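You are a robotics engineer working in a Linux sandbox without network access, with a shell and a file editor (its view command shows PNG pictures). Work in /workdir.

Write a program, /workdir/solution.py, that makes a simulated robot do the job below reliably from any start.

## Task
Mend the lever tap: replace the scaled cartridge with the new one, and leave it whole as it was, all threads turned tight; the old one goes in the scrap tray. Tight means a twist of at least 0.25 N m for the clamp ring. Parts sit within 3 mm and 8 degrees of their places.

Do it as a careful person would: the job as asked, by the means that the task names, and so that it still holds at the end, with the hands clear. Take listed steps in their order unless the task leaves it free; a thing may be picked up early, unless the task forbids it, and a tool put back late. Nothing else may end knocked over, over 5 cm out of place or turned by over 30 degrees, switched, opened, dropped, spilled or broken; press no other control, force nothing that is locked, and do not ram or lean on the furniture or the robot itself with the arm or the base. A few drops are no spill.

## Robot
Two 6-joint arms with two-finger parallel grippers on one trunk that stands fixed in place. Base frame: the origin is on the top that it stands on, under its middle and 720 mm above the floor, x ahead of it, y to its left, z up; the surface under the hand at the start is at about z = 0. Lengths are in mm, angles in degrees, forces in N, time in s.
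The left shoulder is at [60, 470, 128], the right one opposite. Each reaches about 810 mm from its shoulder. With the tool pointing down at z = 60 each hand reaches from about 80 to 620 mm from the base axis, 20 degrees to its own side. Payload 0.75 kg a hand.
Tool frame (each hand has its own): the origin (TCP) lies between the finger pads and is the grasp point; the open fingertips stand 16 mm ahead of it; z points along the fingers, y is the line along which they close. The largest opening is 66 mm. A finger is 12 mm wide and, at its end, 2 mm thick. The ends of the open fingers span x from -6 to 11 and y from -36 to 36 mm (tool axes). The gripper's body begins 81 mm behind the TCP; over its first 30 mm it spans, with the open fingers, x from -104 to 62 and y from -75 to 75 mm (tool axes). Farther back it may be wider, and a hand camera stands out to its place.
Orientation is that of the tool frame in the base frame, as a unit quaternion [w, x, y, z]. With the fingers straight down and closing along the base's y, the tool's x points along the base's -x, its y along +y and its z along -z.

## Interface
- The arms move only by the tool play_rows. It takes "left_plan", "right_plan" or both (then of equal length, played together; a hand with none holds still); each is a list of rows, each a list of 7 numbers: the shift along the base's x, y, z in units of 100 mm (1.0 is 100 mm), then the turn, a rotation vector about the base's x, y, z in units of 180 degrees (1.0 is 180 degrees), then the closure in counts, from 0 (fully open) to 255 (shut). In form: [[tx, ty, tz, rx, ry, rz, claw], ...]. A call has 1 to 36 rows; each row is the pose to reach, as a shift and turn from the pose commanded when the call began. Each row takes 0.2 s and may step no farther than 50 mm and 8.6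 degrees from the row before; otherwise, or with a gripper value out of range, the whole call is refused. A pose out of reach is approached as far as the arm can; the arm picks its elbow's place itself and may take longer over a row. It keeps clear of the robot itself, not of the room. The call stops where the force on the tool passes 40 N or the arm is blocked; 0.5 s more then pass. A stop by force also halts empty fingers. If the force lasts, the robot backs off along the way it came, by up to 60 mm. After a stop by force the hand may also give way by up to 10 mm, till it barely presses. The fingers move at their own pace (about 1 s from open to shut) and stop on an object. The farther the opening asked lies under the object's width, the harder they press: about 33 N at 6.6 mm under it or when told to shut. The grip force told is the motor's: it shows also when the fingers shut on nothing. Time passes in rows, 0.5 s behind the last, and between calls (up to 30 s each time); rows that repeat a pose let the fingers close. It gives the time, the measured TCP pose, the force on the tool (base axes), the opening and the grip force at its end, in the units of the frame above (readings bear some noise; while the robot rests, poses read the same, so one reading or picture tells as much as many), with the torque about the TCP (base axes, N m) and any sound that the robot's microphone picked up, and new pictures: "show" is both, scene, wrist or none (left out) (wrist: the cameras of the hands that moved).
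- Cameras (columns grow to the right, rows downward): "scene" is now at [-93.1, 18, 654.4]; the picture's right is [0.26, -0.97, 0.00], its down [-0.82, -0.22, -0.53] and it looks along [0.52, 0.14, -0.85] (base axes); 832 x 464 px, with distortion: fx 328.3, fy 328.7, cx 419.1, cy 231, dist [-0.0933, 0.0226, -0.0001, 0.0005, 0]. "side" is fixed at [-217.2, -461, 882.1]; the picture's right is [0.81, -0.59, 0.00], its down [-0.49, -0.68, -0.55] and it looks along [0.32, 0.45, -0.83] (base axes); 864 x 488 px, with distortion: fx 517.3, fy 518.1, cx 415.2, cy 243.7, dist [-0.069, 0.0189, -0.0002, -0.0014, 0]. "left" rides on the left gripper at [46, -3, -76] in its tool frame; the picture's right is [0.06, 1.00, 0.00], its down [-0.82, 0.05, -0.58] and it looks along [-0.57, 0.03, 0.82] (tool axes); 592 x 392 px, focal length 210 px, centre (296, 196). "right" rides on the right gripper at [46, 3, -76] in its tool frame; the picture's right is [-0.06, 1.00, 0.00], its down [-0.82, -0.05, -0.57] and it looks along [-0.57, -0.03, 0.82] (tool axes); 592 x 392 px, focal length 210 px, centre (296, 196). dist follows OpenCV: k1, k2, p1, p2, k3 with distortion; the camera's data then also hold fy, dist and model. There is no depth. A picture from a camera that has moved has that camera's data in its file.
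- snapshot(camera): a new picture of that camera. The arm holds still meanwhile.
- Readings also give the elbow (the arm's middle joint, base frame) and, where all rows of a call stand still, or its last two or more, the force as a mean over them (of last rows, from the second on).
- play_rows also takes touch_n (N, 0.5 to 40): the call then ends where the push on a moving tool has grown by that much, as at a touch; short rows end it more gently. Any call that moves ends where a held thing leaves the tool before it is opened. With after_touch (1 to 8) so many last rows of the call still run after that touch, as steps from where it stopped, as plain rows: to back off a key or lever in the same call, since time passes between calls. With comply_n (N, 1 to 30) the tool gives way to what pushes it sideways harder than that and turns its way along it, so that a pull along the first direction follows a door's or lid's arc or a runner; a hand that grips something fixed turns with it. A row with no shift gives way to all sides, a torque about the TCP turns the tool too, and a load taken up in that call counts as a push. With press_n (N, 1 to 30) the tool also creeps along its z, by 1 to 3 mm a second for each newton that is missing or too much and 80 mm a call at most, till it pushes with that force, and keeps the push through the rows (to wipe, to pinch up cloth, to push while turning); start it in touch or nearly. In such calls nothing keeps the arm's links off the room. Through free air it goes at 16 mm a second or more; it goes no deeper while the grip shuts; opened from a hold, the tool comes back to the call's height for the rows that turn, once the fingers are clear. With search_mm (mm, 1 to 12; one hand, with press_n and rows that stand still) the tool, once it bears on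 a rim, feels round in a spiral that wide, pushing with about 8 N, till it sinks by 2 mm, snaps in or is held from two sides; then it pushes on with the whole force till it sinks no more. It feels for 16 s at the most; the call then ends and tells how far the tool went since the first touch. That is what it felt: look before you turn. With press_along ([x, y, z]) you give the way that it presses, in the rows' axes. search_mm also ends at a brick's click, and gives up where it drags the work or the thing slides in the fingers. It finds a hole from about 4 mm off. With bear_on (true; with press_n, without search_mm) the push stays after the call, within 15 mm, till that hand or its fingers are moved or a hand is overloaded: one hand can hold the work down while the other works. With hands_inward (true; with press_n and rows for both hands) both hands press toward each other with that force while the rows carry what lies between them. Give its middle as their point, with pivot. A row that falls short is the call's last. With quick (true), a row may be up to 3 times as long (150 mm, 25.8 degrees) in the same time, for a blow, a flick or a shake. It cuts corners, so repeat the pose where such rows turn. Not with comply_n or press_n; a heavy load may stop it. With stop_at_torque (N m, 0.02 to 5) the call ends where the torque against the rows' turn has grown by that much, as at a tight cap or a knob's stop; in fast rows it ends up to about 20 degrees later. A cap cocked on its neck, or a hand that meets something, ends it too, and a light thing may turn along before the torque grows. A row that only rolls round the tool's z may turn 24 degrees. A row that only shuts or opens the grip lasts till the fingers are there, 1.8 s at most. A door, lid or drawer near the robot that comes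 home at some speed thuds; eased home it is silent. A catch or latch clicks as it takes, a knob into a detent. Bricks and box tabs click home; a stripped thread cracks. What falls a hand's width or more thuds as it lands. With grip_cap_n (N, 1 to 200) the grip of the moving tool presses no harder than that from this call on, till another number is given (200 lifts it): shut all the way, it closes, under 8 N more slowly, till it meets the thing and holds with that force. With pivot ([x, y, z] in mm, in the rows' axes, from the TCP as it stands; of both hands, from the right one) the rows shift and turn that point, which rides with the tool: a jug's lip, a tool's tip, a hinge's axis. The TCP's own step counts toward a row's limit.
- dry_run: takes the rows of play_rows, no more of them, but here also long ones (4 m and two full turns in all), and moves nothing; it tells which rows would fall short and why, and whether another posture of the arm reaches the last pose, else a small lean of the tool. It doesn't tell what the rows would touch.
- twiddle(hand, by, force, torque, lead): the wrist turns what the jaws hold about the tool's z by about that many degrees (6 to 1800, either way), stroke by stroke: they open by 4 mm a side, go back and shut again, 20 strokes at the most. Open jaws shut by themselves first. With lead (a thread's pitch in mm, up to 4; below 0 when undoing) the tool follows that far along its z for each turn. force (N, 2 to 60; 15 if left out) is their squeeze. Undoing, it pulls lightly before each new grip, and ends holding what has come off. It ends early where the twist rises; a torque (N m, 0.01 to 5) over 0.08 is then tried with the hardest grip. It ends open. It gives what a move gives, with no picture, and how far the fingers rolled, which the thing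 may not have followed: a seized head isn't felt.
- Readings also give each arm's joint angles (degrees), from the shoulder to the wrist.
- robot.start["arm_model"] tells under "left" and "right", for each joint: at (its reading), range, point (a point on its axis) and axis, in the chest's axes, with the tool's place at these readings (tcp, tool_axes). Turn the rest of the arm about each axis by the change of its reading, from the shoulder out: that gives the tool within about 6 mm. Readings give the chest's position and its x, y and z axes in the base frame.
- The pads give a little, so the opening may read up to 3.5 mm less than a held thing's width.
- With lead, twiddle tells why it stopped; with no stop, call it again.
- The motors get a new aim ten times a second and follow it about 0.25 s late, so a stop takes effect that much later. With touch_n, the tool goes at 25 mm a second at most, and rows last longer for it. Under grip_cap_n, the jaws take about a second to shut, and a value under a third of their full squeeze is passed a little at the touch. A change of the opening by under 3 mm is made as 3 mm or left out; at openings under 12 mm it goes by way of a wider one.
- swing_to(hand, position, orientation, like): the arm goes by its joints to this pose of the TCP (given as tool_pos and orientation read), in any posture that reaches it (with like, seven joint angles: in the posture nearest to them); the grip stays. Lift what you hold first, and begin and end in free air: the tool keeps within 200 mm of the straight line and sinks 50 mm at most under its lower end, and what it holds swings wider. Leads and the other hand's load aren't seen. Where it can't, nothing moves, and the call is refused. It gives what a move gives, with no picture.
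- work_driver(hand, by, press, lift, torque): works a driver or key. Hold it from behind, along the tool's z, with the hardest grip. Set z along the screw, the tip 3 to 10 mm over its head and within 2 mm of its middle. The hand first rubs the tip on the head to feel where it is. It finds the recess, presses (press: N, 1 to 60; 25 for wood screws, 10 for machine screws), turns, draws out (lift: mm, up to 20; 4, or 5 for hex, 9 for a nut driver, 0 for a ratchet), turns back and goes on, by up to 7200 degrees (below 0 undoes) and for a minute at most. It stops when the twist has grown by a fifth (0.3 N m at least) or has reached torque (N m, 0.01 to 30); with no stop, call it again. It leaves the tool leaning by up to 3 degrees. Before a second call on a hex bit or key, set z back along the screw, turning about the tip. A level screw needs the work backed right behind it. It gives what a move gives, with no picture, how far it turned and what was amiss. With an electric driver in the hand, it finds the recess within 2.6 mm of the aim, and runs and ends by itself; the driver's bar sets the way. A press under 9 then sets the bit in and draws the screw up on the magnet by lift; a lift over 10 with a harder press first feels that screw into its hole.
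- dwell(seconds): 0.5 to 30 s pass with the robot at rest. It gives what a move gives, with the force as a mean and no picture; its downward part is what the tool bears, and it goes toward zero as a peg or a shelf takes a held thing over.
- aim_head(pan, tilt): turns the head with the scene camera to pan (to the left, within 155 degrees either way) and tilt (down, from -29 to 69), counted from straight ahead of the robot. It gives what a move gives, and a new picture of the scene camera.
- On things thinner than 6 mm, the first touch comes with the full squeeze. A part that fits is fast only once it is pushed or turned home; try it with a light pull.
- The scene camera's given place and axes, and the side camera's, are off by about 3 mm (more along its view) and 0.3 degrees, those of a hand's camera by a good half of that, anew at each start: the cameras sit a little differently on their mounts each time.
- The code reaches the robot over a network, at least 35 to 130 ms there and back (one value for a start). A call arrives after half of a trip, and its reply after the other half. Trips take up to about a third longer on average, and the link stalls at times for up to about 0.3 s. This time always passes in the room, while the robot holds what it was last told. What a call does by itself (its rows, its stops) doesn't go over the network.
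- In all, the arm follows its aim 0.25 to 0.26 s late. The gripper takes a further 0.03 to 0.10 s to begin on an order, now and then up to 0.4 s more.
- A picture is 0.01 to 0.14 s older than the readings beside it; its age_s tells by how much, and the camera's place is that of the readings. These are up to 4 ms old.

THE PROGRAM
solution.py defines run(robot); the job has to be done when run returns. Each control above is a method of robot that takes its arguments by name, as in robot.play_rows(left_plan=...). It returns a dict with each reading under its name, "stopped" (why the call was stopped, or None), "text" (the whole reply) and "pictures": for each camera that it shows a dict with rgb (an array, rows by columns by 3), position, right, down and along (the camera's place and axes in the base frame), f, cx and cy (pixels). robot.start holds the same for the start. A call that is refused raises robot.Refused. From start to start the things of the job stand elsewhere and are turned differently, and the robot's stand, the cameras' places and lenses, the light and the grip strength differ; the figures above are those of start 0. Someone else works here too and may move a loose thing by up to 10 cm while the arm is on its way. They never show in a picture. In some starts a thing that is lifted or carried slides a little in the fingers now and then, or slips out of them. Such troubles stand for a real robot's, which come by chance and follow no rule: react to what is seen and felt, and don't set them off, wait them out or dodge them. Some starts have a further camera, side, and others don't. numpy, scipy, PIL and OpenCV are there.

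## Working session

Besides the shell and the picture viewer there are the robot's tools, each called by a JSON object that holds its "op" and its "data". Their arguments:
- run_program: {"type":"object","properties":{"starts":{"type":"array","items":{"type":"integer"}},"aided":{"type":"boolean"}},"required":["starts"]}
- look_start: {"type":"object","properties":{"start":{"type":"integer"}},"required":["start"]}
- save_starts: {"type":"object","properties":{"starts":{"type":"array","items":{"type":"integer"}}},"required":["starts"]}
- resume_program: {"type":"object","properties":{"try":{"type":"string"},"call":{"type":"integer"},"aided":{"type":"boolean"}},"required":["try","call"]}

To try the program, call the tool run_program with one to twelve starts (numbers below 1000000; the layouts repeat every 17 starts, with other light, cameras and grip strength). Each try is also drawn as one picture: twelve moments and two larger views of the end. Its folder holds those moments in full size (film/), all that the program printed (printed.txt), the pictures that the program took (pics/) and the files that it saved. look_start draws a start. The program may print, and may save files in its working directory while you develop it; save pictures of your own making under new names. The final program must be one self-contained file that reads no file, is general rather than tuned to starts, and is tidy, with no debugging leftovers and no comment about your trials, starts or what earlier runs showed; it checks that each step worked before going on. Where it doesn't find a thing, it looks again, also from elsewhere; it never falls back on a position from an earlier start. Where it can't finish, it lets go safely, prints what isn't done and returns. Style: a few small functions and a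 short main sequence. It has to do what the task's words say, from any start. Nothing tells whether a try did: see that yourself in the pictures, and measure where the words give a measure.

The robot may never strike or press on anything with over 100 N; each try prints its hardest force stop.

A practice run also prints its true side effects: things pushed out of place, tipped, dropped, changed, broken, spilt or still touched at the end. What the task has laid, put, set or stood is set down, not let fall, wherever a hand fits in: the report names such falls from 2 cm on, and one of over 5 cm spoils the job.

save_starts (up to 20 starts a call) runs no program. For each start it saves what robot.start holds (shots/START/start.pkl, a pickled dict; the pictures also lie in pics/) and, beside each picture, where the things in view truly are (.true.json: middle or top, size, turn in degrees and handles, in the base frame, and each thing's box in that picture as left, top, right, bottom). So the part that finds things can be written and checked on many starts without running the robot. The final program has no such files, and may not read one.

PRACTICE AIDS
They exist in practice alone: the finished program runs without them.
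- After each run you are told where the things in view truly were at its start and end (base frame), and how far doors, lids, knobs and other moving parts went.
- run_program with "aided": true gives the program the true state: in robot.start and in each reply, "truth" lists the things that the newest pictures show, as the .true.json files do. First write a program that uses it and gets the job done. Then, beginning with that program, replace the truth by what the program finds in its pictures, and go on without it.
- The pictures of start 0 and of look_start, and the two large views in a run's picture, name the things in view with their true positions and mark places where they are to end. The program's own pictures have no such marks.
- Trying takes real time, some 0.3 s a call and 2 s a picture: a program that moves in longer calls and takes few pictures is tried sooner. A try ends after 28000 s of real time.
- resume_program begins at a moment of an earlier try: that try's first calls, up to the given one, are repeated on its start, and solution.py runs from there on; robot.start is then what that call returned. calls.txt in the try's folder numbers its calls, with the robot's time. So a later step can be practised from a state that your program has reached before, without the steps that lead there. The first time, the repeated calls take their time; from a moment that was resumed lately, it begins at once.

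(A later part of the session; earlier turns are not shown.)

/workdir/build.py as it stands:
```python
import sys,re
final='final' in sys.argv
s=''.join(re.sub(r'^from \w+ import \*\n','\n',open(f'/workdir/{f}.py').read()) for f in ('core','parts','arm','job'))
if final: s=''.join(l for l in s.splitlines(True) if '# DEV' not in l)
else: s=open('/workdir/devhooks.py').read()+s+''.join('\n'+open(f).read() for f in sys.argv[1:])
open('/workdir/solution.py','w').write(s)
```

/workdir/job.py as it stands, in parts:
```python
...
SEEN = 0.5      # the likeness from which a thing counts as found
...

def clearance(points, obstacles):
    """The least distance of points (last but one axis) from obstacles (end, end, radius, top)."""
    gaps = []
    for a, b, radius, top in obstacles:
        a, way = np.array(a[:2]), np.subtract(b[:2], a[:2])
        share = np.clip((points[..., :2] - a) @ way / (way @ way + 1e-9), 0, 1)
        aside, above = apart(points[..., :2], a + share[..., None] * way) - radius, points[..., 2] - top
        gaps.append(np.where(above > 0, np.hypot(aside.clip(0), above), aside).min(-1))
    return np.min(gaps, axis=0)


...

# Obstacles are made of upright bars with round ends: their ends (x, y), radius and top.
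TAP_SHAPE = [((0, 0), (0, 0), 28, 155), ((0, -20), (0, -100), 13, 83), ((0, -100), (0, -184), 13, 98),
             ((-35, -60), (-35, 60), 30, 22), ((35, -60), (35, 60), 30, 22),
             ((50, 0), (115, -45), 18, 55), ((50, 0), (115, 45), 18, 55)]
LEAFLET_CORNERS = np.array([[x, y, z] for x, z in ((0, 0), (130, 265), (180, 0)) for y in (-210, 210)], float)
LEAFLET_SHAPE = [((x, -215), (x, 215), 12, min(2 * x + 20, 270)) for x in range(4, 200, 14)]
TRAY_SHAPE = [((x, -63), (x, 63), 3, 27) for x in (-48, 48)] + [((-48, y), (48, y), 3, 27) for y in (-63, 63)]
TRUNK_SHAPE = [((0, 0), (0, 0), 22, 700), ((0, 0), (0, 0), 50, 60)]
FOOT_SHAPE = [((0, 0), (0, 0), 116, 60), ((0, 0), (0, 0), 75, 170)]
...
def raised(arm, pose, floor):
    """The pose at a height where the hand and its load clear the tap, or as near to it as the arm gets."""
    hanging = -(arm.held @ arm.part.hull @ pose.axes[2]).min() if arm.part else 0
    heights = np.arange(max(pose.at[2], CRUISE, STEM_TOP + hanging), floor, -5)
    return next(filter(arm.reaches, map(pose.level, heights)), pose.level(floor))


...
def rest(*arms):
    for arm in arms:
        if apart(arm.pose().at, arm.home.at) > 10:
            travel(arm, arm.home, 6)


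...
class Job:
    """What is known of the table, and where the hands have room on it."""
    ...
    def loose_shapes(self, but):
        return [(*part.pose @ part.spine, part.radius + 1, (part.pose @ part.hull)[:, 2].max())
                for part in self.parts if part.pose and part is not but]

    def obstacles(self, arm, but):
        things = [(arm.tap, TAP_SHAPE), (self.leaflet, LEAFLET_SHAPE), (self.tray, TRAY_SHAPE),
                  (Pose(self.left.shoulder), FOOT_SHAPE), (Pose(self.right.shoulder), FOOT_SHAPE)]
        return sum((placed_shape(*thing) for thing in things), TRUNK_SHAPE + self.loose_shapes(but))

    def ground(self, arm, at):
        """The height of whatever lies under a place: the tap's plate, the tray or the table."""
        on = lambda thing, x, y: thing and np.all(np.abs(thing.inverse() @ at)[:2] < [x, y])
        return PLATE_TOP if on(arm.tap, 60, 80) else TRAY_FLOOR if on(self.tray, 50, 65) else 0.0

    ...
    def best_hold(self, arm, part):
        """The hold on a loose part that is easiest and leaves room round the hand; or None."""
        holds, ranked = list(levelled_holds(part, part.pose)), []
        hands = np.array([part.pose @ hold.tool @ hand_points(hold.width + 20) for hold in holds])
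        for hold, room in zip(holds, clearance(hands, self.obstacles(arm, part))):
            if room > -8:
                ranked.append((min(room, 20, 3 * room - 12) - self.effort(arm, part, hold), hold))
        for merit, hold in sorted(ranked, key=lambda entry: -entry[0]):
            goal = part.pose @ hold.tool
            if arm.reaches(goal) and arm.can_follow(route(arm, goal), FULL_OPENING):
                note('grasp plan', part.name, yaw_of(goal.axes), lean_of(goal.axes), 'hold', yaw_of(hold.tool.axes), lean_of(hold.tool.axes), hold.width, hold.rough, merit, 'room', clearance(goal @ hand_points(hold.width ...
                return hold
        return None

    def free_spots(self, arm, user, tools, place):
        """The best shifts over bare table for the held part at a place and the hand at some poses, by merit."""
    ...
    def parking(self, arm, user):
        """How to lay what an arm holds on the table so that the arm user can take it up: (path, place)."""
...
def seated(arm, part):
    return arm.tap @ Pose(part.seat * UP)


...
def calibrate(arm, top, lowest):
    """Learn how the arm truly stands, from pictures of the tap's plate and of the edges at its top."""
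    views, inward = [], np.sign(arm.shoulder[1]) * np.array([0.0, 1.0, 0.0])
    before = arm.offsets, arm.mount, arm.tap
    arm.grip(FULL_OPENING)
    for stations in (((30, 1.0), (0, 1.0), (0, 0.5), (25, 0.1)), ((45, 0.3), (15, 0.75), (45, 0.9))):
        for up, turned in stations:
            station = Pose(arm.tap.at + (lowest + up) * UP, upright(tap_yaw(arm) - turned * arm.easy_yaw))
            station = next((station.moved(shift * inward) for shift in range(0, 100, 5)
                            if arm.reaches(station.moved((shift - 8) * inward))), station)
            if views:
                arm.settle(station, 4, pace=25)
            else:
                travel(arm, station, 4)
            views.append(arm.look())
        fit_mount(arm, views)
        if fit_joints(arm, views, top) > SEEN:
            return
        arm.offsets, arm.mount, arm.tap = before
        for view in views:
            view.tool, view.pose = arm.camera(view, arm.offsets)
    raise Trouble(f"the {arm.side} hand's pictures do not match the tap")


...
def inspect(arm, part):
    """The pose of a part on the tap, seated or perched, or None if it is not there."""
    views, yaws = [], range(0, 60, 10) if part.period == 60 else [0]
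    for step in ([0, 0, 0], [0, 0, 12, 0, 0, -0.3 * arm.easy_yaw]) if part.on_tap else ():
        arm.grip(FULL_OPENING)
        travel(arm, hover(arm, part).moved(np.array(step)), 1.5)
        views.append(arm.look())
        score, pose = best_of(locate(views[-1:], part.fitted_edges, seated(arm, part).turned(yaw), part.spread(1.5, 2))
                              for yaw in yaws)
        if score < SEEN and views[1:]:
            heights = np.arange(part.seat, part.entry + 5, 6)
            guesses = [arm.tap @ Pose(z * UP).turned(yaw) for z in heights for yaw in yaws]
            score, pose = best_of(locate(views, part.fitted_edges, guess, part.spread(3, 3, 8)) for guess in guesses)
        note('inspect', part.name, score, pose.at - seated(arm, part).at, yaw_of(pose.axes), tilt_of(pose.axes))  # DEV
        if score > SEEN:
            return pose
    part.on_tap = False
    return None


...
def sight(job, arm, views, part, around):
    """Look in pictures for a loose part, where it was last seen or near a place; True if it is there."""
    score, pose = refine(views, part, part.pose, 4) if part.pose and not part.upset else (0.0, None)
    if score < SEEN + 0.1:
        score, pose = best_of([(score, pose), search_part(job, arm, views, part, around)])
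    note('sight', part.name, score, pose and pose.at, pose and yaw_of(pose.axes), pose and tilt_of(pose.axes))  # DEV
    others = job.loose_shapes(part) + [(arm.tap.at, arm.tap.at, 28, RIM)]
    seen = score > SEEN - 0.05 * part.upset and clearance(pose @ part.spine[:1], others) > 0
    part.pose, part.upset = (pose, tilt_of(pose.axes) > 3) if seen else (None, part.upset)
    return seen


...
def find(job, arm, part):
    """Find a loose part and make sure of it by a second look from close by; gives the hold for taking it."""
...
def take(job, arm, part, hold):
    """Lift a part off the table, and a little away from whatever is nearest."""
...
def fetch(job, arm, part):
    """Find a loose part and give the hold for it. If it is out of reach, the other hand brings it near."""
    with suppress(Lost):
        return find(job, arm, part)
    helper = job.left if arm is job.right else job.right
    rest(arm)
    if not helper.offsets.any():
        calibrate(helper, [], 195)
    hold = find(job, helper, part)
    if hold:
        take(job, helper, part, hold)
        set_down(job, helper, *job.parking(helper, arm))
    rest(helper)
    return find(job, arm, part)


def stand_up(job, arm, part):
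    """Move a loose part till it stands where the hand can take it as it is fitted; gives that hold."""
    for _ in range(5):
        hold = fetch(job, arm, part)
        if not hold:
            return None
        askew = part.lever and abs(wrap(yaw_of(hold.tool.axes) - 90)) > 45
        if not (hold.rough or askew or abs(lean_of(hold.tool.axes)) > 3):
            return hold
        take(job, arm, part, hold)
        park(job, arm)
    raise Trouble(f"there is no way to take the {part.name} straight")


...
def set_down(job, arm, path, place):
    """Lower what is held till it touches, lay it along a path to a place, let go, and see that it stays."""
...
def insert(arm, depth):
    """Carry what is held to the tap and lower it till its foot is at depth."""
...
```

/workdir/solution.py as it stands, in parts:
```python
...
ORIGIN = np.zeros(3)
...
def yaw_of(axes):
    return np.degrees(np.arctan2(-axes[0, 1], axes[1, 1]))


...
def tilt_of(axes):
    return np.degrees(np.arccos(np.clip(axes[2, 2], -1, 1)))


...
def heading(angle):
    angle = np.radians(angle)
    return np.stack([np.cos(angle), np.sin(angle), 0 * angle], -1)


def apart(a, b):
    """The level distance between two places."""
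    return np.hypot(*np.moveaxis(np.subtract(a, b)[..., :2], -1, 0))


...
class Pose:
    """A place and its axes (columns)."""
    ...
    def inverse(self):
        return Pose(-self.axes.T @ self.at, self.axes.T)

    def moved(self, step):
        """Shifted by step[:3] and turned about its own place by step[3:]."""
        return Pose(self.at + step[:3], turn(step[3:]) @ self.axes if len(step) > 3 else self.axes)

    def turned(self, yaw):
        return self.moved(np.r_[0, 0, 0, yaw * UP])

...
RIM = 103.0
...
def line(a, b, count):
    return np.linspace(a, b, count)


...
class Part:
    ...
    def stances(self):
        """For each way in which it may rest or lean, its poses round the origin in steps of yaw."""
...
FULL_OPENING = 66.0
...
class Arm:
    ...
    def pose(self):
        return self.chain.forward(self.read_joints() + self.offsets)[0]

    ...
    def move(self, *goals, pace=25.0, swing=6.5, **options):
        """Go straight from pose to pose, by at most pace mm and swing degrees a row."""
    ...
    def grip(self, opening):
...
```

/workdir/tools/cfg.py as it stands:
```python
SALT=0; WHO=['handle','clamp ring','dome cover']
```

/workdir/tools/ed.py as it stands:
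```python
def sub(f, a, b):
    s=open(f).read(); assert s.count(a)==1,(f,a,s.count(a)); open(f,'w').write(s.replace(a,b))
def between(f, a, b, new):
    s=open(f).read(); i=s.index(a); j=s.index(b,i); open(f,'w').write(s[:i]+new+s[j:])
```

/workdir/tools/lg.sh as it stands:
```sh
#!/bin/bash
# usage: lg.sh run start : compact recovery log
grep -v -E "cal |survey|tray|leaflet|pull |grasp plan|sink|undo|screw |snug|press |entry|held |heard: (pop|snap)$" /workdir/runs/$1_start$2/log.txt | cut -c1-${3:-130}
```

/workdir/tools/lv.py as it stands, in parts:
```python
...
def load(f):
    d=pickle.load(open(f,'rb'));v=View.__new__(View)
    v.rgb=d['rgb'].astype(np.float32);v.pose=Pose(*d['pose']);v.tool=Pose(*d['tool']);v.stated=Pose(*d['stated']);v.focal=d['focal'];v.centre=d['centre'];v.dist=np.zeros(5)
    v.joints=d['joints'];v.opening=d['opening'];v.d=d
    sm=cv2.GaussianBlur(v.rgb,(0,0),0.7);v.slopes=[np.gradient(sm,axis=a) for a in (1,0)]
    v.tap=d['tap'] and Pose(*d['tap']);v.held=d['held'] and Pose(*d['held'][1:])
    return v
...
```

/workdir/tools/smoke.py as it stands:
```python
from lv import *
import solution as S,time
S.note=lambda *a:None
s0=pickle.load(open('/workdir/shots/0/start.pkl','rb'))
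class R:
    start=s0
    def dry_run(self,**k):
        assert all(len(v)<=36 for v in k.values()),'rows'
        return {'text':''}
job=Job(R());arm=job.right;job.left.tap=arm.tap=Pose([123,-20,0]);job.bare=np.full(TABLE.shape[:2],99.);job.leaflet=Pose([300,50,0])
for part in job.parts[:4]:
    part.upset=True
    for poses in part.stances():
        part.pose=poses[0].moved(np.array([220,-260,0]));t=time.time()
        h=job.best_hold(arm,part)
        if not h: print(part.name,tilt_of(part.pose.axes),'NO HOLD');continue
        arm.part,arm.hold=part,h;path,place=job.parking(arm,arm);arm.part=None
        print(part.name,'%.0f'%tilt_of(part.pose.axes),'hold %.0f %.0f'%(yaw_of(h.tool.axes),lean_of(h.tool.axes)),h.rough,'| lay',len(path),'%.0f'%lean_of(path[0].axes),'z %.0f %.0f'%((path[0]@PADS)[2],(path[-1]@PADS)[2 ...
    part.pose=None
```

{"op": "run_program", "data": {"starts": [4,6,8,12], "aided": true}}

```text
start 4: the program ran to its end; ended at 1043 s after 579 calls; force stops 0; side effects: none; picture: runs/034_start4/film.png
truly, at the start (base frame, mm): new cartridge middle [102.0, -348.0, 37.0], turned 30.0 degrees; dome cover middle [173.0, -20.0, 113.0], turned -90.0 degrees; tap handle middle [173.0, -57.0, 139.0], turned -90.0 degrees; tap scrap top [188.0, 240.0, 4.0], turned -90.0 degrees; lever tap leaflet middle [419.0, -133.0, 133.0], turned -86.0 degrees; scrap tray middle [188.0, 240.0, 14.0], turned -90.0 degrees
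truly, at the end (base frame, mm): new cartridge middle [173.0, -20.0, 104.0], turned -169.0 degrees; clamp ring middle [173.0, -20.0, 106.0], turned 63.0 degrees; dome cover middle [173.0, -20.0, 113.0], turned -134.0 degrees; tap handle middle [172.0, -57.0, 139.0], turned -91.0 degrees; scaled cartridge middle [189.0, 241.0, 41.0], turned -87.0 degrees; tap scrap top [188.0, 240.0, 4.0], turned -90.0 degrees; scrap tray middle [188.0, 240.0, 14.0], turned -90.0 degrees; lever tap leaflet middle [419.0, -133.0, 133.0], turned -86.0 degrees
The tap is mended.

start 6: the program ran to its end; ended at 1058 s after 533 calls; force stops 0; side effects: none; picture: runs/034_start6/film.png
truly, at the start (base frame, mm): new cartridge middle [34.0, -182.0, 37.0], turned -104.0 degrees; dome cover middle [173.0, -20.0, 113.0], turned -90.0 degrees; tap handle middle [173.0, -57.0, 139.0], turned -90.0 degrees; tap scrap top [188.0, 240.0, 4.0], turned -90.0 degrees; lever tap leaflet middle [417.0, -98.0, 133.0], turned -96.0 degrees; scrap tray middle [188.0, 240.0, 14.0], turned -90.0 degrees
truly, at the end (base frame, mm): new cartridge middle [173.0, -20.0, 104.0], turned -173.0 degrees; clamp ring middle [173.0, -20.0, 106.0], turned 0.0 degrees; dome cover middle [173.0, -20.0, 113.0], turned -26.0 degrees; tap handle middle [172.0, -57.0, 139.0], turned -91.0 degrees; scaled cartridge middle [189.0, 239.0, 41.0], turned -90.0 degrees; tap scrap top [188.0, 240.0, 4.0], turned -90.0 degrees; scrap tray middle [188.0, 240.0, 14.0], turned -90.0 degrees; lever tap leaflet middle [417.0, -98.0, 133.0], turned -96.0 degrees
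The tap is mended.

start 8: the program ran to its end; ended at 559 s after 245 calls; force stops 2, the hardest at 40 N; side effects: tap dome on the floor; picture: runs/034_start8/film.png
truly, at the start (base frame, mm): new cartridge middle [71.0, -221.0, 37.0], turned -34.0 degrees; dome cover middle [123.0, 30.0, 113.0], turned -90.0 degrees; tap handle middle [123.0, -7.0, 139.0], turned -90.0 degrees; tap scrap top [138.0, 290.0, 4.0], turned -90.0 degrees; lever tap leaflet middle [405.0, 55.0, 133.0], turned -92.0 degrees; scrap tray middle [138.0, 290.0, 14.0], turned -90.0 degrees
truly, at the end (base frame, mm): new cartridge middle [71.0, -221.0, 37.0], turned -34.0 degrees; clamp ring middle [123.0, 30.0, 106.0], turned -90.0 degrees; dome cover middle [-912.0, 1016.0, -695.0], turned 125.0 degrees; tap handle middle [208.0, -302.0, 16.0], turned -89.0 degrees; scaled cartridge middle [123.0, 30.0, 104.0], turned -90.0 degrees; tap scrap top [138.0, 290.0, 4.0], turned -90.0 degrees; scrap tray middle [138.0, 290.0, 14.0], turned -90.0 degrees; lever tap leaflet middle [405.0, 55.0, 133.0], turned -92.0 degrees
Stopped: the dome cover does not come off. Not done: pull the dome cover off, unscrew the clamp ring, clear the right hand, sight the tap with the left hand, scrap the old cartridge, fit the new cartridge, screw the clamp ring tight, press the dome cover on, press the handle on.

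start 12: the program ran to its end; ended at 658 s after 159 calls; force stops 0; side effects: none; picture: runs/034_start12/film.png
truly, at the start (base frame, mm): new cartridge middle [62.0, -56.0, 37.0], turned 88.0 degrees; dome cover middle [173.0, 30.0, 113.0], turned -90.0 degrees; tap handle middle [173.0, -7.0, 139.0], turned -90.0 degrees; tap scrap top [188.0, 290.0, 4.0], turned -90.0 degrees; lever tap leaflet middle [443.0, -62.0, 133.0], turned -107.0 degrees; scrap tray middle [188.0, 290.0, 14.0], turned -90.0 degrees
truly, at the end (base frame, mm): new cartridge middle [62.0, -56.0, 37.0], turned 88.0 degrees; clamp ring middle [173.0, 30.0, 106.0], turned -90.0 degrees; dome cover middle [173.0, 30.0, 113.0], turned -90.0 degrees; tap handle middle [310.0, -98.0, 16.0], turned -104.0 degrees; scaled cartridge middle [173.0, 30.0, 104.0], turned -90.0 degrees; tap scrap top [188.0, 290.0, 4.0], turned -90.0 degrees; scrap tray middle [188.0, 290.0, 14.0], turned -90.0 degrees; lever tap leaflet middle [445.0, -62.0, 133.0], turned -107.0 degrees
Stopped: the right hand did not get to [173.  39. 182.]. Not done: pull the handle off, pull the dome cover off, unscrew the clamp ring, clear the right hand, sight the tap with the left hand, scrap the old cartridge, fit the new cartridge, screw the clamp ring tight, press the dome cover on, press the handle on.
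```

```bash
cd /workdir/tools; for s in 8 12; do echo "--- $s"; ./lg.sh 034 $s 150 | grep -v -E "truth.*seen$" | head -90; done
```

```text
--- 8
#0 == find the tap
#3 == sight the tap with the right hand
#15 inspect handle 0.67 [1.0 1.4 -2.1] 0.70 0.00
#20 grasp handle 41.30 [0.5 -0.6 0.4 -0.1 -0.1 -0.0]
#24 parking handle [224.1 -216.0 18.0] 89.24 0.00 1 18.54 again 90.00 -0.00
#25 DROP handle row 4 of 21 [150.4 -27.0 195.0]
#26 TROUBLE the handle slipped out of the fingers
#30 newcomers [244.0 30.0 0.0]
#38 sight handle 0.66 [241.2 34.4 -0.0] 141.36 7.83
#43 close handle 0.72 [1.5 -0.8 -1.0 -0.0 -0.0 1.2]
#48 grasp handle 15.40 [0.1 -2.5 -4.5 -0.8 0.2 -0.5]
#51 parking handle [207.8 -312.4 39.8] 90.00 23.92 1 17.88 again 89.91 3.91
#54 down handle [1.4 1.0 -5.1 -0.2 -0.1 0.2]
#64 sight handle 0.72 [208.0 -262.4 3.6] 1.14 0.00
#68 close handle 0.63 [1.2 -0.2 -0.5 -0.0 0.0 0.3]
#72 inspect dome cover 0.70 [0.2 -0.3 0.1] -0.06 0.00
#75 grasp dome cover 47.80 [0.4 -0.8 -0.4 -0.1 -0.1 0.0]
#78 parking dome cover [-42.0 -272.0 18.5] 90.00 -0.00 1 17.00 again 90.00 -0.00
#79 DROP dome cover row 7 of 23 [79.1 -105.5 195.0]
#80   >> [45.9 -127.5 201.0] heard: thud, thud, thud
#80 TROUBLE the dome cover slipped out of the fingers
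#84 newcomers [228.0 36.0 0.0]
#92 sight dome cover 0.40 [244.7 13.1 25.9] -121.79 90.00
#92    truth [-912.0, 1016.0, -695.0] tilt 90 NOT SEEN
#99 sight dome cover 0.37 [212.8 40.9 23.1] -79.32 90.00
#99    truth [-912.0, 1016.0, -695.0] tilt 90 NOT SEEN
#106 sight dome cover 0.39 [121.7 -118.8 25.4] 175.83 83.47
#106    truth [-912.0, 1016.0, -695.0] tilt 90 NOT SEEN
#113 sight dome cover 0.45 [111.0 -116.2 18.3] -179.06 90.00
#117 close dome cover 0.02 [1.0 2.5 0.7 0.0 -0.0 -2.1]
#123 sight dome cover 0.42 [50.0 -2.8 23.9] -7.39 90.00
#123    truth [-912.0, 1016.0, -695.0] tilt 90 NOT SEEN
#125 newcomers [226.0 32.0 0.0]
#133 sight dome cover 0.42 [214.9 32.7 25.0] -92.61 90.00
#133    truth [-912.0, 1016.0, -695.0] tilt 90 NOT SEEN
#144 newcomers [226.0 32.0 0.0] [394.0 638.0 0.0]
#152 sight dome cover 0.49 [228.4 27.8 11.0] -121.60 64.29
#159 sight dome cover 0.34 [398.2 664.8 16.0] -89.51 73.93
#159    truth [-912.0, 1016.0, -695.0] tilt 90 NOT SEEN
#166 sight dome cover 0.38 [212.6 22.6 23.6] 99.89 90.00
#166    truth [-912.0, 1016.0, -695.0] tilt 90 NOT SEEN
#173 sight dome cover 0.24 [131.5 -66.9 19.2] 8.27 45.00
#173    truth [-912.0, 1016.0, -695.0] tilt 90 NOT SEEN
#180 sight dome cover 0.43 [142.4 -167.1 23.0] -179.12 90.00
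#180    truth [-912.0, 1016.0, -695.0] tilt 90 NOT SEEN
#187 sight dome cover 0.32 [11.7 27.4 27.3] 60.67 135.00
#187    truth [-912.0, 1016.0, -695.0] tilt 90 NOT SEEN
#189 newcomers [226.0 32.0 0.0] [386.0 638.0 0.0]
#197 sight dome cover 0.47 [225.1 32.7 17.6] -110.98 68.57
#205 sight dome cover 0.32 [400.5 645.5 19.6] 90.74 104.52
#205    truth [-912.0, 1016.0, -695.0] tilt 90 NOT SEEN
#205 TROUBLE the dome cover is not to be found within reach
#211 inspect dome cover 0.53 [-0.2 -0.0 -5.6] -0.05 0.00
#215 grasp dome cover 47.40 [0.7 0.2 0.3 0.1 -0.1 -0.1]
#216   >> [126.0 36.0 116.2] stopped in row 8 (right hand): the force on the tool passed its limit at 40 N (the readings are from after the stop)
#222 TROUBLE the dome cover does not come off
#227 inspect dome cover 0.43 [-0.4 -0.1 -1.2] 0.72 0.00
#230 inspect dome cover 0.53 [-0.3 0.3 -5.2] -0.29 2.42
#234 grasp dome cover 47.20 [0.9 -0.5 -1.4 0.2 -0.2 0.0]
#235   >> [125.9 35.5 114.8] stopped in row 7 (right hand): the force on the tool passed its limit at 40 N (the readings are from after the stop)
#241 TROUBLE the dome cover does not come off
--- 12
#0 == find the tap
#3 == sight the tap with the right hand
#15 inspect handle 0.63 [0.2 0.6 -1.9] 1.79 0.00
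#18 grasp handle 41.20 [0.6 -0.2 -0.9 -0.2 -0.5 0.1]
#21 parking handle [70.0 -202.0 18.0] 89.42 0.00 1 17.38 again 90.00 0.00
#22 DROP handle row 11 of 21 [87.2 -161.9 195.0]
#23 TROUBLE the handle slipped out of the fingers
#27 newcomers [318.0 -58.0 0.0] [288.0 4.0 0.0] [288.0 58.0 0.0]
#33 sight handle 0.66 [323.8 -55.2 -1.2] -10.14 9.57
#40 sight handle 0.38 [308.0 31.8 -1.2] -84.83 0.00
#40    truth [310.0, -98.0, 16.0] tilt 0 NOT SEEN
#48 sight handle 0.37 [253.6 64.0 -1.7] -154.10 0.00
#48    truth [310.0, -98.0, 16.0] tilt 0 NOT SEEN
#55 sight handle 0.38 [214.1 0.8 38.5] -175.17 102.79
#55    truth [310.0, -98.0, 16.0] tilt 0 NOT SEEN
#62 sight handle 0.41 [151.3 -108.6 29.7] -175.51 96.98
#62    truth [310.0, -98.0, 16.0] tilt 0 NOT SEEN
#68 sight handle 0.44 [149.4 -140.7 19.8] -170.03 90.00
#68    truth [310.0, -98.0, 16.0] tilt 0 NOT SEEN
#75 sight handle 0.30 [125.6 8.1 40.2] 174.57 90.00
#75    truth [310.0, -98.0, 16.0] tilt 0 NOT SEEN
#78 newcomers [318.0 -58.0 0.0] [288.0 4.0 0.0] [286.0 60.0 0.0]
#85 sight handle 0.80 [321.5 -57.1 1.3] -12.15 0.00
#89 sight handle 0.39 [323.0 -56.8 0.3] -141.38 0.00
#89    truth [310.0, -98.0, 16.0] tilt 0 NOT SEEN
#94 sight handle 0.40 [249.9 65.5 -0.5] -160.15 0.00
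#94    truth [310.0, -98.0, 16.0] tilt 0 NOT SEEN
#106 newcomers [318.0 -58.0 0.0] [288.0 6.0 0.0] [282.0 64.0 0.0]
#114 sight handle 0.68 [319.7 -61.6 -1.2] -13.29 0.00
#117 sight handle 0.44 [319.8 -61.3 -0.7] 39.70 0.00
#117    truth [310.0, -98.0, 16.0] tilt 0 NOT SEEN
#120 sight handle 0.00 None None None
#120    truth [310.0, -98.0, 16.0] tilt 0 NOT SEEN
#123 sight handle 0.39 [218.6 81.5 19.5] -116.92 0.00
#123    truth [310.0, -98.0, 16.0] tilt 0 NOT SEEN
#127 sight handle 0.45 [165.2 -13.4 22.0] 1.43 0.00
#127    truth [310.0, -98.0, 16.0] tilt 0 NOT SEEN
#130 sight handle 0.46 [195.3 -75.5 0.3] -10.48 0.00
#130    truth [310.0, -98.0, 16.0] tilt 0 NOT SEEN
#134 sight handle 0.38 [167.9 26.6 19.3] 21.05 0.00
#134    truth [310.0, -98.0, 16.0] tilt 0 NOT SEEN
#136 newcomers [316.0 -58.0 0.0] [288.0 6.0 0.0] [286.0 58.0 0.0]
#139 sight handle 0.72 [320.2 -62.2 -1.5] -12.52 0.00
#142 sight handle 0.44 [319.5 -60.4 0.8] 32.89 0.00
#142    truth [310.0, -98.0, 16.0] tilt 0 NOT SEEN
#145 sight handle 0.40 [305.4 37.0 -0.1] -87.20 0.00
#145    truth [310.0, -98.0, 16.0] tilt 0 NOT SEEN
#145 TROUBLE the handle is not to be found within reach
#148   >> [188.4 -33.4 217.6] right hand out of reach, approached as far as the arm can: row 18 (row 18: the arm would meet the other arm; short by 24
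#149   >> [188.5 -33.3 217.6] right hand out of reach, approached as far as the arm can: row 1 (row 1: the arm would meet the other arm; short by 12.0
#150   >> [188.5 -33.3 217.6] right hand out of reach, approached as far as the arm can: row 1 (row 1: the arm would meet the other arm; short by 8.0 
#150 TROUBLE the right hand did not get to [173.  39. 182.]
#152   >> [189.5 -32.8 217.7] right hand out of reach, approached as far as the arm can: row 3 (row 3: the arm would meet the other arm; short by 12.0
#153   >> [189.8 -32.6 217.6] right hand out of reach, approached as far as the arm can: row 1 (row 1: the arm would meet the other arm; short by 12.0
#154   >> [189.9 -32.6 217.6] right hand out of reach, approached as far as the arm can: row 1 (row 1: the arm would meet the other arm; short by 7.0 
#154 TROUBLE the right hand did not get to [173.  39. 182.]
#156   >> [283.4 83.7 189.3] left hand out of reach, approached as far as the arm can: row 1 (row 1: the arm would meet the other arm; short by 6.0 mm
```

```bash
cd /workdir/tools; for s in 4 6; do echo "--- $s"; ./lg.sh 034 $s 130 | grep -v -E "truth.*seen$|==|close |inspect|down " | head -120; done
```

```text
--- 4
#25 grasp handle 41.30 [-0.1 -1.4 -0.7 -0.3 0.1 -0.0]
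#28 parking handle [238.1 -328.0 18.0] 89.07 0.00 1 17.57 again 90.00 0.00
#29 DROP handle row 3 of 21 [183.4 -69.9 195.0]
#30 TROUBLE the handle slipped out of the fingers
#34 newcomers [-10.0 -70.0 0.0] [60.0 -34.0 0.0] [256.0 16.0 0.0]
#41 sight handle 0.66 [-17.4 -68.7 -1.0] 115.54 0.00
#50 grasp handle 41.00 [-1.0 -0.8 -1.0 -0.4 0.1 0.4]
#53 parking handle [23.4 -200.5 17.5] 130.00 20.00 1 14.94 again 90.00 -0.00
#58 sight handle 0.86 [28.0 -206.3 -0.0] -0.66 0.00
#63 sight handle 0.66 [27.3 -205.4 -0.8] 0.18 0.00
#72 grasp dome cover 48.00 [0.1 -0.9 -0.5 -0.5 0.3 -0.0]
#75 parking dome cover [280.0 -412.0 18.5] 90.00 -0.00 1 15.80 again 90.00 -0.00
#76 DROP dome cover row 9 of 27 [221.1 -193.0 195.0]
#77 TROUBLE the dome cover slipped out of the fingers
#81 newcomers [228.0 -152.0 0.0] [254.0 16.0 0.0]
#88 sight dome cover 0.66 [241.5 -139.7 18.6] -1.06 180.00
#95 grasp dome cover 48.00 [0.5 -0.3 1.3 0.0 0.3 0.0]
#98 parking dome cover [281.5 -456.5 24.2] 45.00 -10.40 1 10.79 again 155.00 -49.86
#110 sight dome cover 0.64 [281.2 -454.9 19.2] -2.68 180.00
#119 grasp dome cover 47.20 [0.4 -1.7 1.3 -0.3 -0.6 -0.2]
#122 parking dome cover [325.5 -472.0 21.9] 0.00 40.00 11 9.09 again -0.00 0.00
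#126 rolled [-1.9 -2.3 5.0 -0.2 0.3 0.1] [-7.6 -0.8 10.1] 47.6
#134 sight dome cover 0.54 [264.9 -476.8 18.3] 3.74 173.86
#141 grasp dome cover 48.00 [0.2 -1.3 -0.7 0.0 0.1 -0.1]
#144 parking dome cover [271.0 -499.9 20.1] -0.00 40.00 10 8.82 again -0.00 0.00
#149 rolled [-1.2 1.9 2.5 0.1 0.1 -0.3] [-6.5 0.6 6.0] 47.6
#157 sight dome cover 0.80 [266.1 -498.4 -0.6] -0.67 0.00
#237 parking clamp ring [252.0 -374.0 26.9] 90.00 0.00 1 15.86 again 90.00 0.00
#243 sight clamp ring 0.92 [252.2 -374.4 -0.5] 90.02 0.00
#260 grasp old cartridge 22.60 [-0.4 -1.0 -0.9 -0.1 0.0 0.0]
#269 sight old cartridge 0.70 [188.2 242.2 2.2] 0.00 0.00
#276 sight new cartridge 0.90 [101.8 -347.5 2.0] -0.54 0.00
#283 grasp new cartridge 22.60 [0.5 0.7 1.0 0.4 -0.4 -0.2]
#285 parking new cartridge [336.0 -520.8 52.0] 90.00 20.00 1 13.35 again 90.00 0.00
#290 sight new cartridge 0.86 [336.8 -529.8 1.5] 20.00 0.00
#295 sight new cartridge 0.80 [338.2 -530.4 -0.7] 20.00 0.00
#303 grasp new cartridge 22.60 [-0.4 0.5 0.4 0.2 -0.3 -0.1]
#305 TROUBLE the new cartridge slipped out of the fingers
#310 newcomers [372.0 -518.0 0.0] [228.0 232.0 0.0] [250.0 18.0 0.0] [158.0 214.0 0.0] [200.0 292.0 0.0]
#317 sight new cartridge 0.64 [357.8 -525.1 16.5] 14.11 90.00
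#323 grasp new cartridge 22.60 [1.5 0.3 1.5 -0.3 -0.4 -0.1]
#325 parking new cartridge [199.6 -321.6 53.5] 135.00 -50.00 1 12.64 again 135.00 -0.00
#338 sight new cartridge 0.78 [188.4 -313.3 0.8] 0.53 0.00
#344 grasp new cartridge 22.60 [1.4 -0.7 -0.3 -0.1 -0.2 0.3]
#377 sight clamp ring 0.94 [252.4 -374.3 -0.2] 90.39 0.00
#384 grasp clamp ring 35.10 [-0.4 -0.2 1.2 0.1 0.1 0.2]
#386 DROP clamp ring row 7 of 27 [245.0 -356.6 195.0]
#387 TROUBLE the clamp ring slipped out of the fingers
#391 newcomers [242.0 -370.0 0.0] [226.0 232.0 0.0] [250.0 16.0 0.0] [158.0 216.0 0.0]
#398 sight clamp ring 0.92 [246.5 -375.1 -0.2] 28.84 0.00
#405 grasp clamp ring 35.10 [-1.8 0.2 -1.5 -0.2 0.5 -0.2]
#486 sight dome cover 0.71 [266.4 -498.2 -0.7] -0.67 0.00
#491 grasp dome cover 47.20 [0.0 0.3 -1.0 0.2 0.1 0.2]
#533 sight handle 0.68 [27.1 -205.1 -1.9] 0.27 0.00
#541 grasp handle 41.30 [-0.2 -0.4 0.6 0.1 0.1 0.3]
--- 6
#19 grasp handle 41.30 [0.4 0.7 -1.6 0.1 -0.0 0.4]
#22 parking handle [252.1 -370.0 18.0] 89.17 0.00 1 16.71 again 90.00 -0.00
#23 DROP handle row 10 of 27 [214.9 -193.1 195.0]
#24 TROUBLE the handle slipped out of the fingers
#28 newcomers [224.0 -126.0 0.0] [280.0 12.0 0.0]
#35 sight handle 0.71 [249.7 -121.5 -1.0] 173.07 0.00
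#44 grasp handle 41.10 [-0.9 0.6 0.8 0.3 -0.0 0.3]
#47 parking handle [278.8 -431.0 20.2] 40.00 -30.00 1 7.14 again 180.00 -0.00
#60 sight handle 0.69 [283.0 -426.4 -2.7] 84.95 7.76
#73 grasp dome cover 47.80 [0.2 -0.4 -1.1 -0.1 0.1 0.0]
#76 parking dome cover [14.0 -272.0 18.5] 90.00 -0.00 1 17.80 again 90.00 -0.00
#82 sight dome cover 0.83 [13.7 -276.1 -0.2] -0.00 0.00
#149 parking clamp ring [266.0 -500.0 26.3] 90.00 0.00 1 14.24 again 90.00 0.00
#155 sight clamp ring 0.90 [264.8 -500.1 0.7] 90.69 0.00
#171 grasp old cartridge 22.60 [0.4 0.1 -1.5 -0.0 0.3 0.6]
#180 sight old cartridge 0.69 [189.2 244.1 2.1] -0.00 0.00
#186 sight new cartridge 0.89 [37.8 -181.8 -0.1] -0.00 0.00
#197 grasp new cartridge 22.40 [1.0 -0.0 1.1 0.2 -0.3 -0.4]
#240 sight clamp ring 0.96 [265.5 -499.5 1.1] 90.73 0.00
#247 grasp clamp ring 35.20 [-0.6 0.4 -0.6 0.2 0.3 0.0]
#249 DROP clamp ring row 3 of 27 [261.9 -500.2 141.2]
#250 TROUBLE the clamp ring slipped out of the fingers
#255 newcomers [214.0 -530.0 0.0] [232.0 238.0 0.0] [284.0 8.0 0.0] [388.0 -460.0 0.0]
#261 sight clamp ring 0.83 [208.9 -529.5 19.8] 50.95 180.00
#267 grasp clamp ring 40.50 [0.8 -0.5 0.4 -0.0 -0.0 -0.2]
#269 parking clamp ring [450.5 -444.0 21.0] 0.00 40.00 10 8.55 again -0.00 0.00
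#273 rolled [0.1 1.1 6.6 0.0 -0.4 0.2] [-14.0 -0.5 2.2] 41.0
#282 sight clamp ring 0.57 [443.3 -446.1 21.1] -179.21 96.32
#291 grasp clamp ring 40.80 [-0.3 0.1 -0.3 -0.1 -0.0 0.1]
#293 parking clamp ring [256.4 -542.0 21.3] -0.00 40.00 2 8.05 again 0.00 0.00
#297 rolled [-2.1 0.4 1.0 0.0 0.3 0.0] [-6.7 0.3 3.6] 41.3
#306 sight clamp ring 0.93 [250.0 -543.0 1.3] 30.59 0.00
#314 grasp clamp ring 35.40 [-0.7 -0.1 -0.6 -0.1 -0.0 -0.5]
#403 sight dome cover 0.78 [12.9 -275.5 -0.0] -0.00 0.00
#411 grasp dome cover 47.80 [0.8 -1.6 -1.8 -0.7 -0.0 -0.3]
#413 DROP dome cover row 8 of 21 [41.8 -231.0 195.0]
#414 TROUBLE the dome cover slipped out of the fingers
#418 newcomers [50.0 -268.0 0.0] [234.0 240.0 0.0] [282.0 10.0 0.0] [388.0 -458.0 0.0] [148.0 262.0 0.0]
#424 sight dome cover 0.69 [50.1 -256.0 17.8] -1.51 180.00
#431 grasp dome cover 47.30 [-0.1 -0.4 -1.2 -0.2 -0.2 -0.2]
#433 parking dome cover [56.0 -272.5 22.0] 90.00 40.00 11 11.15 again 90.00 0.00
#437 rolled [0.4 -1.6 4.6 -0.8 -0.2 0.4] [0.4 -7.3 9.5] 47.6
#445 sight dome cover 0.82 [55.7 -259.0 -0.5] 1.33 0.00
#451 grasp dome cover 46.90 [0.5 -0.2 0.3 -0.1 -0.1 -0.0]
#487 sight handle 0.69 [284.8 -430.3 1.0] 82.89 0.00
#500 grasp handle 41.10 [0.9 -0.4 1.0 0.1 -0.3 -0.1]
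```

```bash
cd /workdir && python3 - <<'E'
import sys; sys.path.insert(0,'tools')
from ed import *
between('job.py','def clearance(points, obstacles):','# Obstacles are made','''def bar(a, b, radius, top):
    """An upright bar with round ends at a and b. Like every obstacle it tells how far points are from it."""
    a, way = np.array(a[:2]), np.subtract(b[:2], a[:2])

    def gaps(points):
        share = np.clip((points[..., :2] - a) @ way / (way @ way + 1e-9), 0, 1)
        aside, above = apart(points[..., :2], a + share[..., None] * way) - radius, points[..., 2] - top
        return np.where(above > 0, np.hypot(aside.clip(0), above), aside)
    return gaps


def tent(leaflet):
    """The folded leaflet as an obstacle."""
    def gaps(points):
        x, y, z = np.moveaxis(leaflet.inverse() @ points, -1, 0)
        return np.max([np.abs(y) - 220, 0.44 * z - 0.9 * x - 3, 0.19 * z + 0.98 * x - 185], axis=0)
    return gaps


def bars(place, shape):
    return [bar(place @ [*a, 0], place @ [*b, 0], radius, top) for a, b, radius, top in shape] if place else []


def clearance(points, obstacles):
    """The least distance of points (last but one axis) from obstacles."""
    return np.min([gaps(points).min(-1) for gaps in obstacles], axis=0)


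''')
sub('job.py','# Obstacles are made of upright bars with round ends: their ends (x, y), radius and top.','# Shapes that are made of bars: the ends (x, y), radius and top of each.')
sub('job.py','''LEAFLET_SHAPE = [((x, -215), (x, 215), 12, min(2 * x + 20, 270)) for x in range(4, 200, 14)]
''','')
sub('job.py','''        return [(*part.pose @ part.spine, part.radius + 1, (part.pose @ part.hull)[:, 2].max())''','''        return [bar(*part.pose @ part.spine, part.radius + 1, (part.pose @ part.hull)[:, 2].max())''')
between('job.py','''        things = [(arm.tap, TAP_SHAPE)''','''    def ground''','''        things = [(arm.tap, TAP_SHAPE), (self.tray, TRAY_SHAPE), (Pose(ORIGIN), TRUNK_SHAPE),
                  (Pose(self.left.shoulder), FOOT_SHAPE), (Pose(self.right.shoulder), FOOT_SHAPE)]
        return sum((bars(*thing) for thing in things), self.loose_shapes(but) + [tent(self.leaflet)] * bool(self.leaflet))

''')
sub('job.py','[(arm.tap.at, arm.tap.at, 28, RIM)]','[bar(arm.tap.at, arm.tap.at, 28, RIM)]')
sub('job.py','''        if score > SEEN:
            return pose
    part.on_tap = False''','''        if score > SEEN and pose.at[2] > seated(arm, part).at[2] - 4.2:
            return pose
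    part.on_tap = False''')
sub('job.py','''            return None
        part.pose = None
''','''            return None
        part.pose, part.upset = None, True
''')
between('job.py','''    helper = job.left if arm is job.right else job.right''','''def stand_up''','''    helper = job.left if arm is job.right else job.right
    rest(arm)
    if not helper.offsets.any():
        calibrate(helper, [], 195)
    hold = find(job, helper, part)
    if hold:
        take(job, helper, part, hold)
        set_down(job, helper, *job.parking(helper, arm))
    rest(helper)
    return find(job, arm, part)


''')
sub('job.py','''            arm.grip(FULL_OPENING)
            if arm.pose().at[2] < 170:
                arm.move(raised(arm, arm.pose(), arm.pose().at[2]), pace=8)
''','''            arm.grip(FULL_OPENING)
            if arm.pose().at[2] < 170:
                arm.move(raised(arm, arm.pose(), arm.pose().at[2]), pace=8)
            rest(arm)
''')
E
grep -h "inspect" runs/02[79]_*/log.txt runs/03*/log.txt | python3 -c "
import sys,re,collections,numpy as np
D=collections.defaultdict(list)
for l in sys.stdin:
    m=re.match(r'#\d+ inspect (.*?) (\d\.\d+) \[(.*?)\]',l)
    if m and float(m[2])>.5: D[m[1]].append(float(m[3].split()[2]))
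for k,v in D.items(): print(k,len(v),np.percentile(v,[0,1,5,50,95,100]).round(1))
"
cat > tools/t_cov.py <<'E'
from lv import *
import solution as S,time,glob,json
S.note=lambda *a:None
class R:
    def dry_run(self,**k): return {'text':''}
rng=np.random.default_rng(int(sys.argv[1]));miss=[];n=0
for s in range(int(sys.argv[1]),17,2):
    R.start=pickle.load(open(f'/workdir/shots/{s}/start.pkl','rb'));job=Job(R())
    T={}
    for f in glob.glob(f'/workdir/shots/{s}/**/*.true.json',recursive=True):
        j=json.load(open(f));j=j if isinstance(j,list) else j.get('things') or list(j.values())[0]
        T.update({q['name']:q for q in j})
    q=T['lever tap leaflet'];y=q['yaw']+90.;job.leaflet=Pose(np.array(q['centre'])*[1,1,0]-90*heading(np.array(y))).turned(y)
    tap=np.array(T['scrap tray']['centre'])*[1,1,0]-[15,260,0];job.left.tap=job.right.tap=Pose(tap);job.tray=Pose(tap+[15,260,0])
    job.new.pose=Pose(np.array(T['new cartridge']['centre'])*[1,1,0])
    for part in (job.handle,job.handle,job.ring,job.dome):
        part.upset=True;st=list(part.stances());k=0
        while k<8:
            poses=st[rng.choice([5,11] if part.lever else [0,4,4,2])];p=poses[rng.integers(len(poses))].moved(tap+[rng.uniform(-220,220),rng.uniform(-350,120),0])
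            obs=[o for o in job.obstacles(job.right,part)];obs=obs[:3]+obs[5:] if 0 else obs
            pts=p@part.hull;loc=pts-tap
            hard=bars(job.right.tap,TAP_SHAPE[:1]+TAP_SHAPE[3:5])+bars(Pose(ORIGIN),TRUNK_SHAPE)+bars(Pose(job.right.shoulder),FOOT_SHAPE)+[tent(job.leaflet)]+job.loose_shapes(part)
            if clearance(np.vstack([pts,p@line(*part.spine,8)]),hard)<-3 or p.at[0]<-110 or (job.leaflet.inverse()@p.at)[0]>100: continue
            k+=1;n+=1;part.pose=p
            if not(job.best_hold(job.right,part) or job.best_hold(job.left,part)): miss.append(1);print(s,part.name,'rel tap',(p.at-tap).round(),'abs',p.at.round(),'yaw %.0f tilt %.0f'%(yaw_of(p.axes),tilt_of(p.axes)),'leaflet',(job.leaflet.inverse()@p.at).round(),flush=True)
        part.pose=None
print(len(miss),'of',n)
E
python3 build.py tools/cfg.py tools/exp_slip.py; cd tools; (OMP_NUM_THREADS=1 timeout 560 python3 t_cov.py 0 > ../tmp/o1.txt 2>&1 & OMP_NUM_THREADS=1 timeout 560 python3 t_cov.py 1 > ../tmp/o2.txt 2>&1; wait); cat ../tmp/o1.txt ../tmp/o2.txt
```

```text
handle 113 [-3.3 -3.  -2.8 -1.7 -0.2  1. ]
dome cover 111 [-5.6 -4.8 -1.2  0.   1.4  2.2]
clamp ring 73 [-1.1 -1.  -0.8  0.3  2.2 21.9]
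old cartridge 36 [-4.  -3.4 -2.2 -0.9  0.2  0.6]
new cartridge 35 [-0.7 -0.5  0.1  1.1  1.9 23.5]
0 clamp ring rel tap [103. -16.   0.] abs [226. -36.   0.] yaw 20 tilt 0 leaflet [-80. -54.   0.]
0 dome cover rel tap [  3. 104.  24.] abs [126.  84.  24.] yaw 150 tilt 90 leaflet [-155.   83.   24.]
2 clamp ring rel tap [ -57. -145.   19.] abs [  66. -115.   19.] yaw -110 tilt 90 leaflet [-228. -129.   19.]
6 dome cover rel tap [-93.  13.  24.] abs [80. -7. 24.] yaw -130 tilt 90 leaflet [-255.   55.   24.]
6 dome cover rel tap [ -41. -107.   24.] abs [ 132. -127.   24.] yaw -110 tilt 90 leaflet [-191.  -58.   24.]
8 dome cover rel tap [  16. -104.   24.] abs [139. -74.  24.] yaw -160 tilt 90 leaflet [-171. -138.   24.]
10 dome cover rel tap [-94.  20.  24.] abs [ 79. -50.  24.] yaw -90 tilt 90 leaflet [-281.   48.   24.]
10 dome cover rel tap [79. 78. 24.] abs [252.   8.  24.] yaw -10 tilt 90 leaflet [-123.  140.   24.]
14 dome cover rel tap [ -26. -223.   24.] abs [ 147. -243.   24.] yaw 130 tilt 90 leaflet [-298. -166.   24.]
Traceback (most recent call last):
  File "/workdir/tools/t_cov.py", line 14, in <module>
    tap=np.array(T['scrap tray']['centre'])*[1,1,0]-[15,260,0];job.left.tap=job.right.tap=Pose(tap);job.tray=Pose(tap+[15,260,0])
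                 ~^^^^^^^^^^^^^^
KeyError: 'scrap tray'
7 handle rel tap [ -48. -116.    0.] abs [ 125. -136.    0.] yaw -6 tilt 0 leaflet [-248.   28.    0.]
7 handle rel tap [  40. -114.    0.] abs [ 213. -134.    0.] yaw -24 tilt 0 leaflet [-161.   27.    0.]
7 dome cover rel tap [ 187. -265.   24.] abs [ 360. -285.   24.] yaw -70 tilt 90 leaflet [ -18. -129.   24.]
11 clamp ring rel tap [ 70. -99.  19.] abs [ 193. -119.   19.] yaw -160 tilt 90 leaflet [-156.  -35.   19.]
15 clamp ring rel tap [115.   9.  19.] abs [288. -11.  19.] yaw 120 tilt 90 leaflet [-53. 106.  19.]
15 dome cover rel tap [-129. -306.   24.] abs [  44. -326.   24.] yaw -170 tilt 90 leaflet [-373. -129.   24.]
6 of 256
```

```bash
cd /workdir && python3 - <<'E'
import sys; sys.path.insert(0,'tools')
from ed import *
sub('job.py','seated(arm, part).at[2] - 4.2','seated(arm, part).at[2] - 4.7')
E
echo "SALT=1; WHO=['handle','old cartridge','new cartridge']" > tools/cfg.py && python3 build.py tools/cfg.py tools/exp_slip.py && cd tools && python3 smoke.py | sed -n '1p;6p;17p;27p'; cd ..; for f in core parts arm job; do cp $f.py old/${f}_v4b.py; done
```

```text
handle 150 hold 180 -110 False | lay 7 -50 z 23 16 8.2s
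handle 0 hold 100 0 False | lay 1 0 z 8 8 5.2s
dome cover 180 hold -90 130 False | lay 11 40 z 24 17 7.3s
old cartridge 180 hold -90 130 False | lay 16 40 z 17 44 7.4s
```

{"op": "run_program", "data": {"starts": [7,10,12,15], "aided": true}}

```text
start 7: the program ran to its end; ended at 1247 s after 617 calls; force stops 0; side effects: none; picture: runs/035_start7/film.png
truly, at the start (base frame, mm): new cartridge middle [158.0, -242.0, 37.0], turned -106.0 degrees; dome cover middle [173.0, -20.0, 113.0], turned -90.0 degrees; tap handle middle [173.0, -57.0, 139.0], turned -90.0 degrees; tap scrap top [188.0, 240.0, 4.0], turned -90.0 degrees; lever tap leaflet middle [464.0, -152.0, 133.0], turned -88.0 degrees; scrap tray middle [188.0, 240.0, 14.0], turned -90.0 degrees
truly, at the end (base frame, mm): new cartridge middle [157.0, -242.0, 37.0], turned -98.0 degrees; clamp ring middle [53.0, -166.0, 10.0], turned 179.0 degrees; dome cover middle [26.0, -250.0, 10.0], turned -91.0 degrees; tap handle middle [290.0, -302.0, 16.0], turned -93.0 degrees; scaled cartridge middle [186.0, 248.0, 41.0], turned 169.0 degrees; tap scrap top [189.0, 247.0, 4.0], turned -90.0 degrees; scrap tray middle [189.0, 247.0, 14.0], turned -90.0 degrees; lever tap leaflet middle [464.0, -152.0, 133.0], turned -88.0 degrees
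Stopped: the new cartridge is not to be found within reach. Not done: fit the new cartridge, screw the clamp ring tight, press the dome cover on, press the handle on.

start 10: the program ran to its end; ended at 229 s after 72 calls; force stops 3, the hardest at 46 N; side effects: none; picture: runs/035_start10/film.png
truly, at the start (base frame, mm): new cartridge middle [141.0, -245.0, 37.0], turned -66.0 degrees; dome cover middle [173.0, -70.0, 113.0], turned -90.0 degrees; tap handle middle [173.0, -107.0, 139.0], turned -90.0 degrees; tap scrap top [188.0, 190.0, 4.0], turned -90.0 degrees; lever tap leaflet middle [432.0, -174.0, 133.0], turned -102.0 degrees; scrap tray middle [188.0, 190.0, 14.0], turned -90.0 degrees
truly, at the end (base frame, mm): new cartridge middle [141.0, -245.0, 37.0], turned -66.0 degrees; dome cover middle [173.0, -70.0, 113.0], turned -90.0 degrees; tap handle middle [173.0, -107.0, 139.0], turned -90.0 degrees; tap scrap top [188.0, 190.0, 4.0], turned -90.0 degrees; scrap tray middle [188.0, 190.0, 14.0], turned -90.0 degrees; lever tap leaflet middle [432.0, -174.0, 133.0], turned -102.0 degrees
Stopped: the right hand did not get to [ 212. -171.  130.]. Not done: pull the handle off, pull the dome cover off, unscrew the clamp ring, clear the right hand, sight the tap with the left hand, scrap the old cartridge, fit the new cartridge, screw the clamp ring tight, press the dome cover on, press the handle on.

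start 12: the program ran to its end; ended at 2037 s after 865 calls; force stops 0; side effects: tap cartridge on the floor; picture: runs/035_start12/film.png
truly, at the start (base frame, mm): new cartridge middle [62.0, -56.0, 37.0], turned 88.0 degrees; dome cover middle [173.0, 30.0, 113.0], turned -90.0 degrees; tap handle middle [173.0, -7.0, 139.0], turned -90.0 degrees; tap scrap top [188.0, 290.0, 4.0], turned -90.0 degrees; lever tap leaflet middle [443.0, -62.0, 133.0], turned -107.0 degrees; scrap tray middle [188.0, 290.0, 14.0], turned -90.0 degrees
truly, at the end (base frame, mm): new cartridge middle [33.0, -84.0, -702.0], turned -90.0 degrees; clamp ring middle [249.0, -362.0, 10.0], turned 59.0 degrees; dome cover middle [178.0, -306.0, 10.0], turned -91.0 degrees; tap handle middle [-12.0, -307.0, 16.0], turned -102.0 degrees; scaled cartridge middle [186.0, 294.0, 41.0], turned -177.0 degrees; tap scrap top [188.0, 293.0, 4.0], turned -90.0 degrees; scrap tray middle [188.0, 293.0, 14.0], turned -90.0 degrees; lever tap leaflet middle [443.0, -62.0, 133.0], turned -107.0 degrees
Stopped: the new cartridge is not to be found within reach. Not done: fit the new cartridge, screw the clamp ring tight, press the dome cover on, press the handle on.

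start 15: the program ran to its end; ended at 985 s after 539 calls; force stops 0; side effects: tap cartridge was dropped, not set down; tap handle was dropped, not set down; tap worn was dropped, not set down; picture: runs/035_start15/film.png
truly, at the start (base frame, mm): new cartridge middle [212.0, -251.0, 37.0], turned -8.0 degrees; dome cover middle [173.0, -20.0, 113.0], turned -90.0 degrees; tap handle middle [173.0, -57.0, 139.0], turned -90.0 degrees; tap scrap top [188.0, 240.0, 4.0], turned -90.0 degrees; lever tap leaflet middle [454.0, -74.0, 133.0], turned -74.0 degrees; scrap tray middle [188.0, 240.0, 14.0], turned -90.0 degrees
truly, at the end (base frame, mm): new cartridge middle [173.0, -20.0, 104.0], turned 23.0 degrees; clamp ring middle [173.0, -20.0, 106.0], turned -59.0 degrees; dome cover middle [173.0, -20.0, 113.0], turned -90.0 degrees; tap handle middle [172.0, -57.0, 139.0], turned -92.0 degrees; scaled cartridge middle [189.0, 251.0, 41.0], turned -146.0 degrees; tap scrap top [188.0, 253.0, 4.0], turned -89.0 degrees; scrap tray middle [188.0, 253.0, 14.0], turned -89.0 degrees; lever tap leaflet middle [454.0, -74.0, 133.0], turned -74.0 degrees
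The tap is mended.
```

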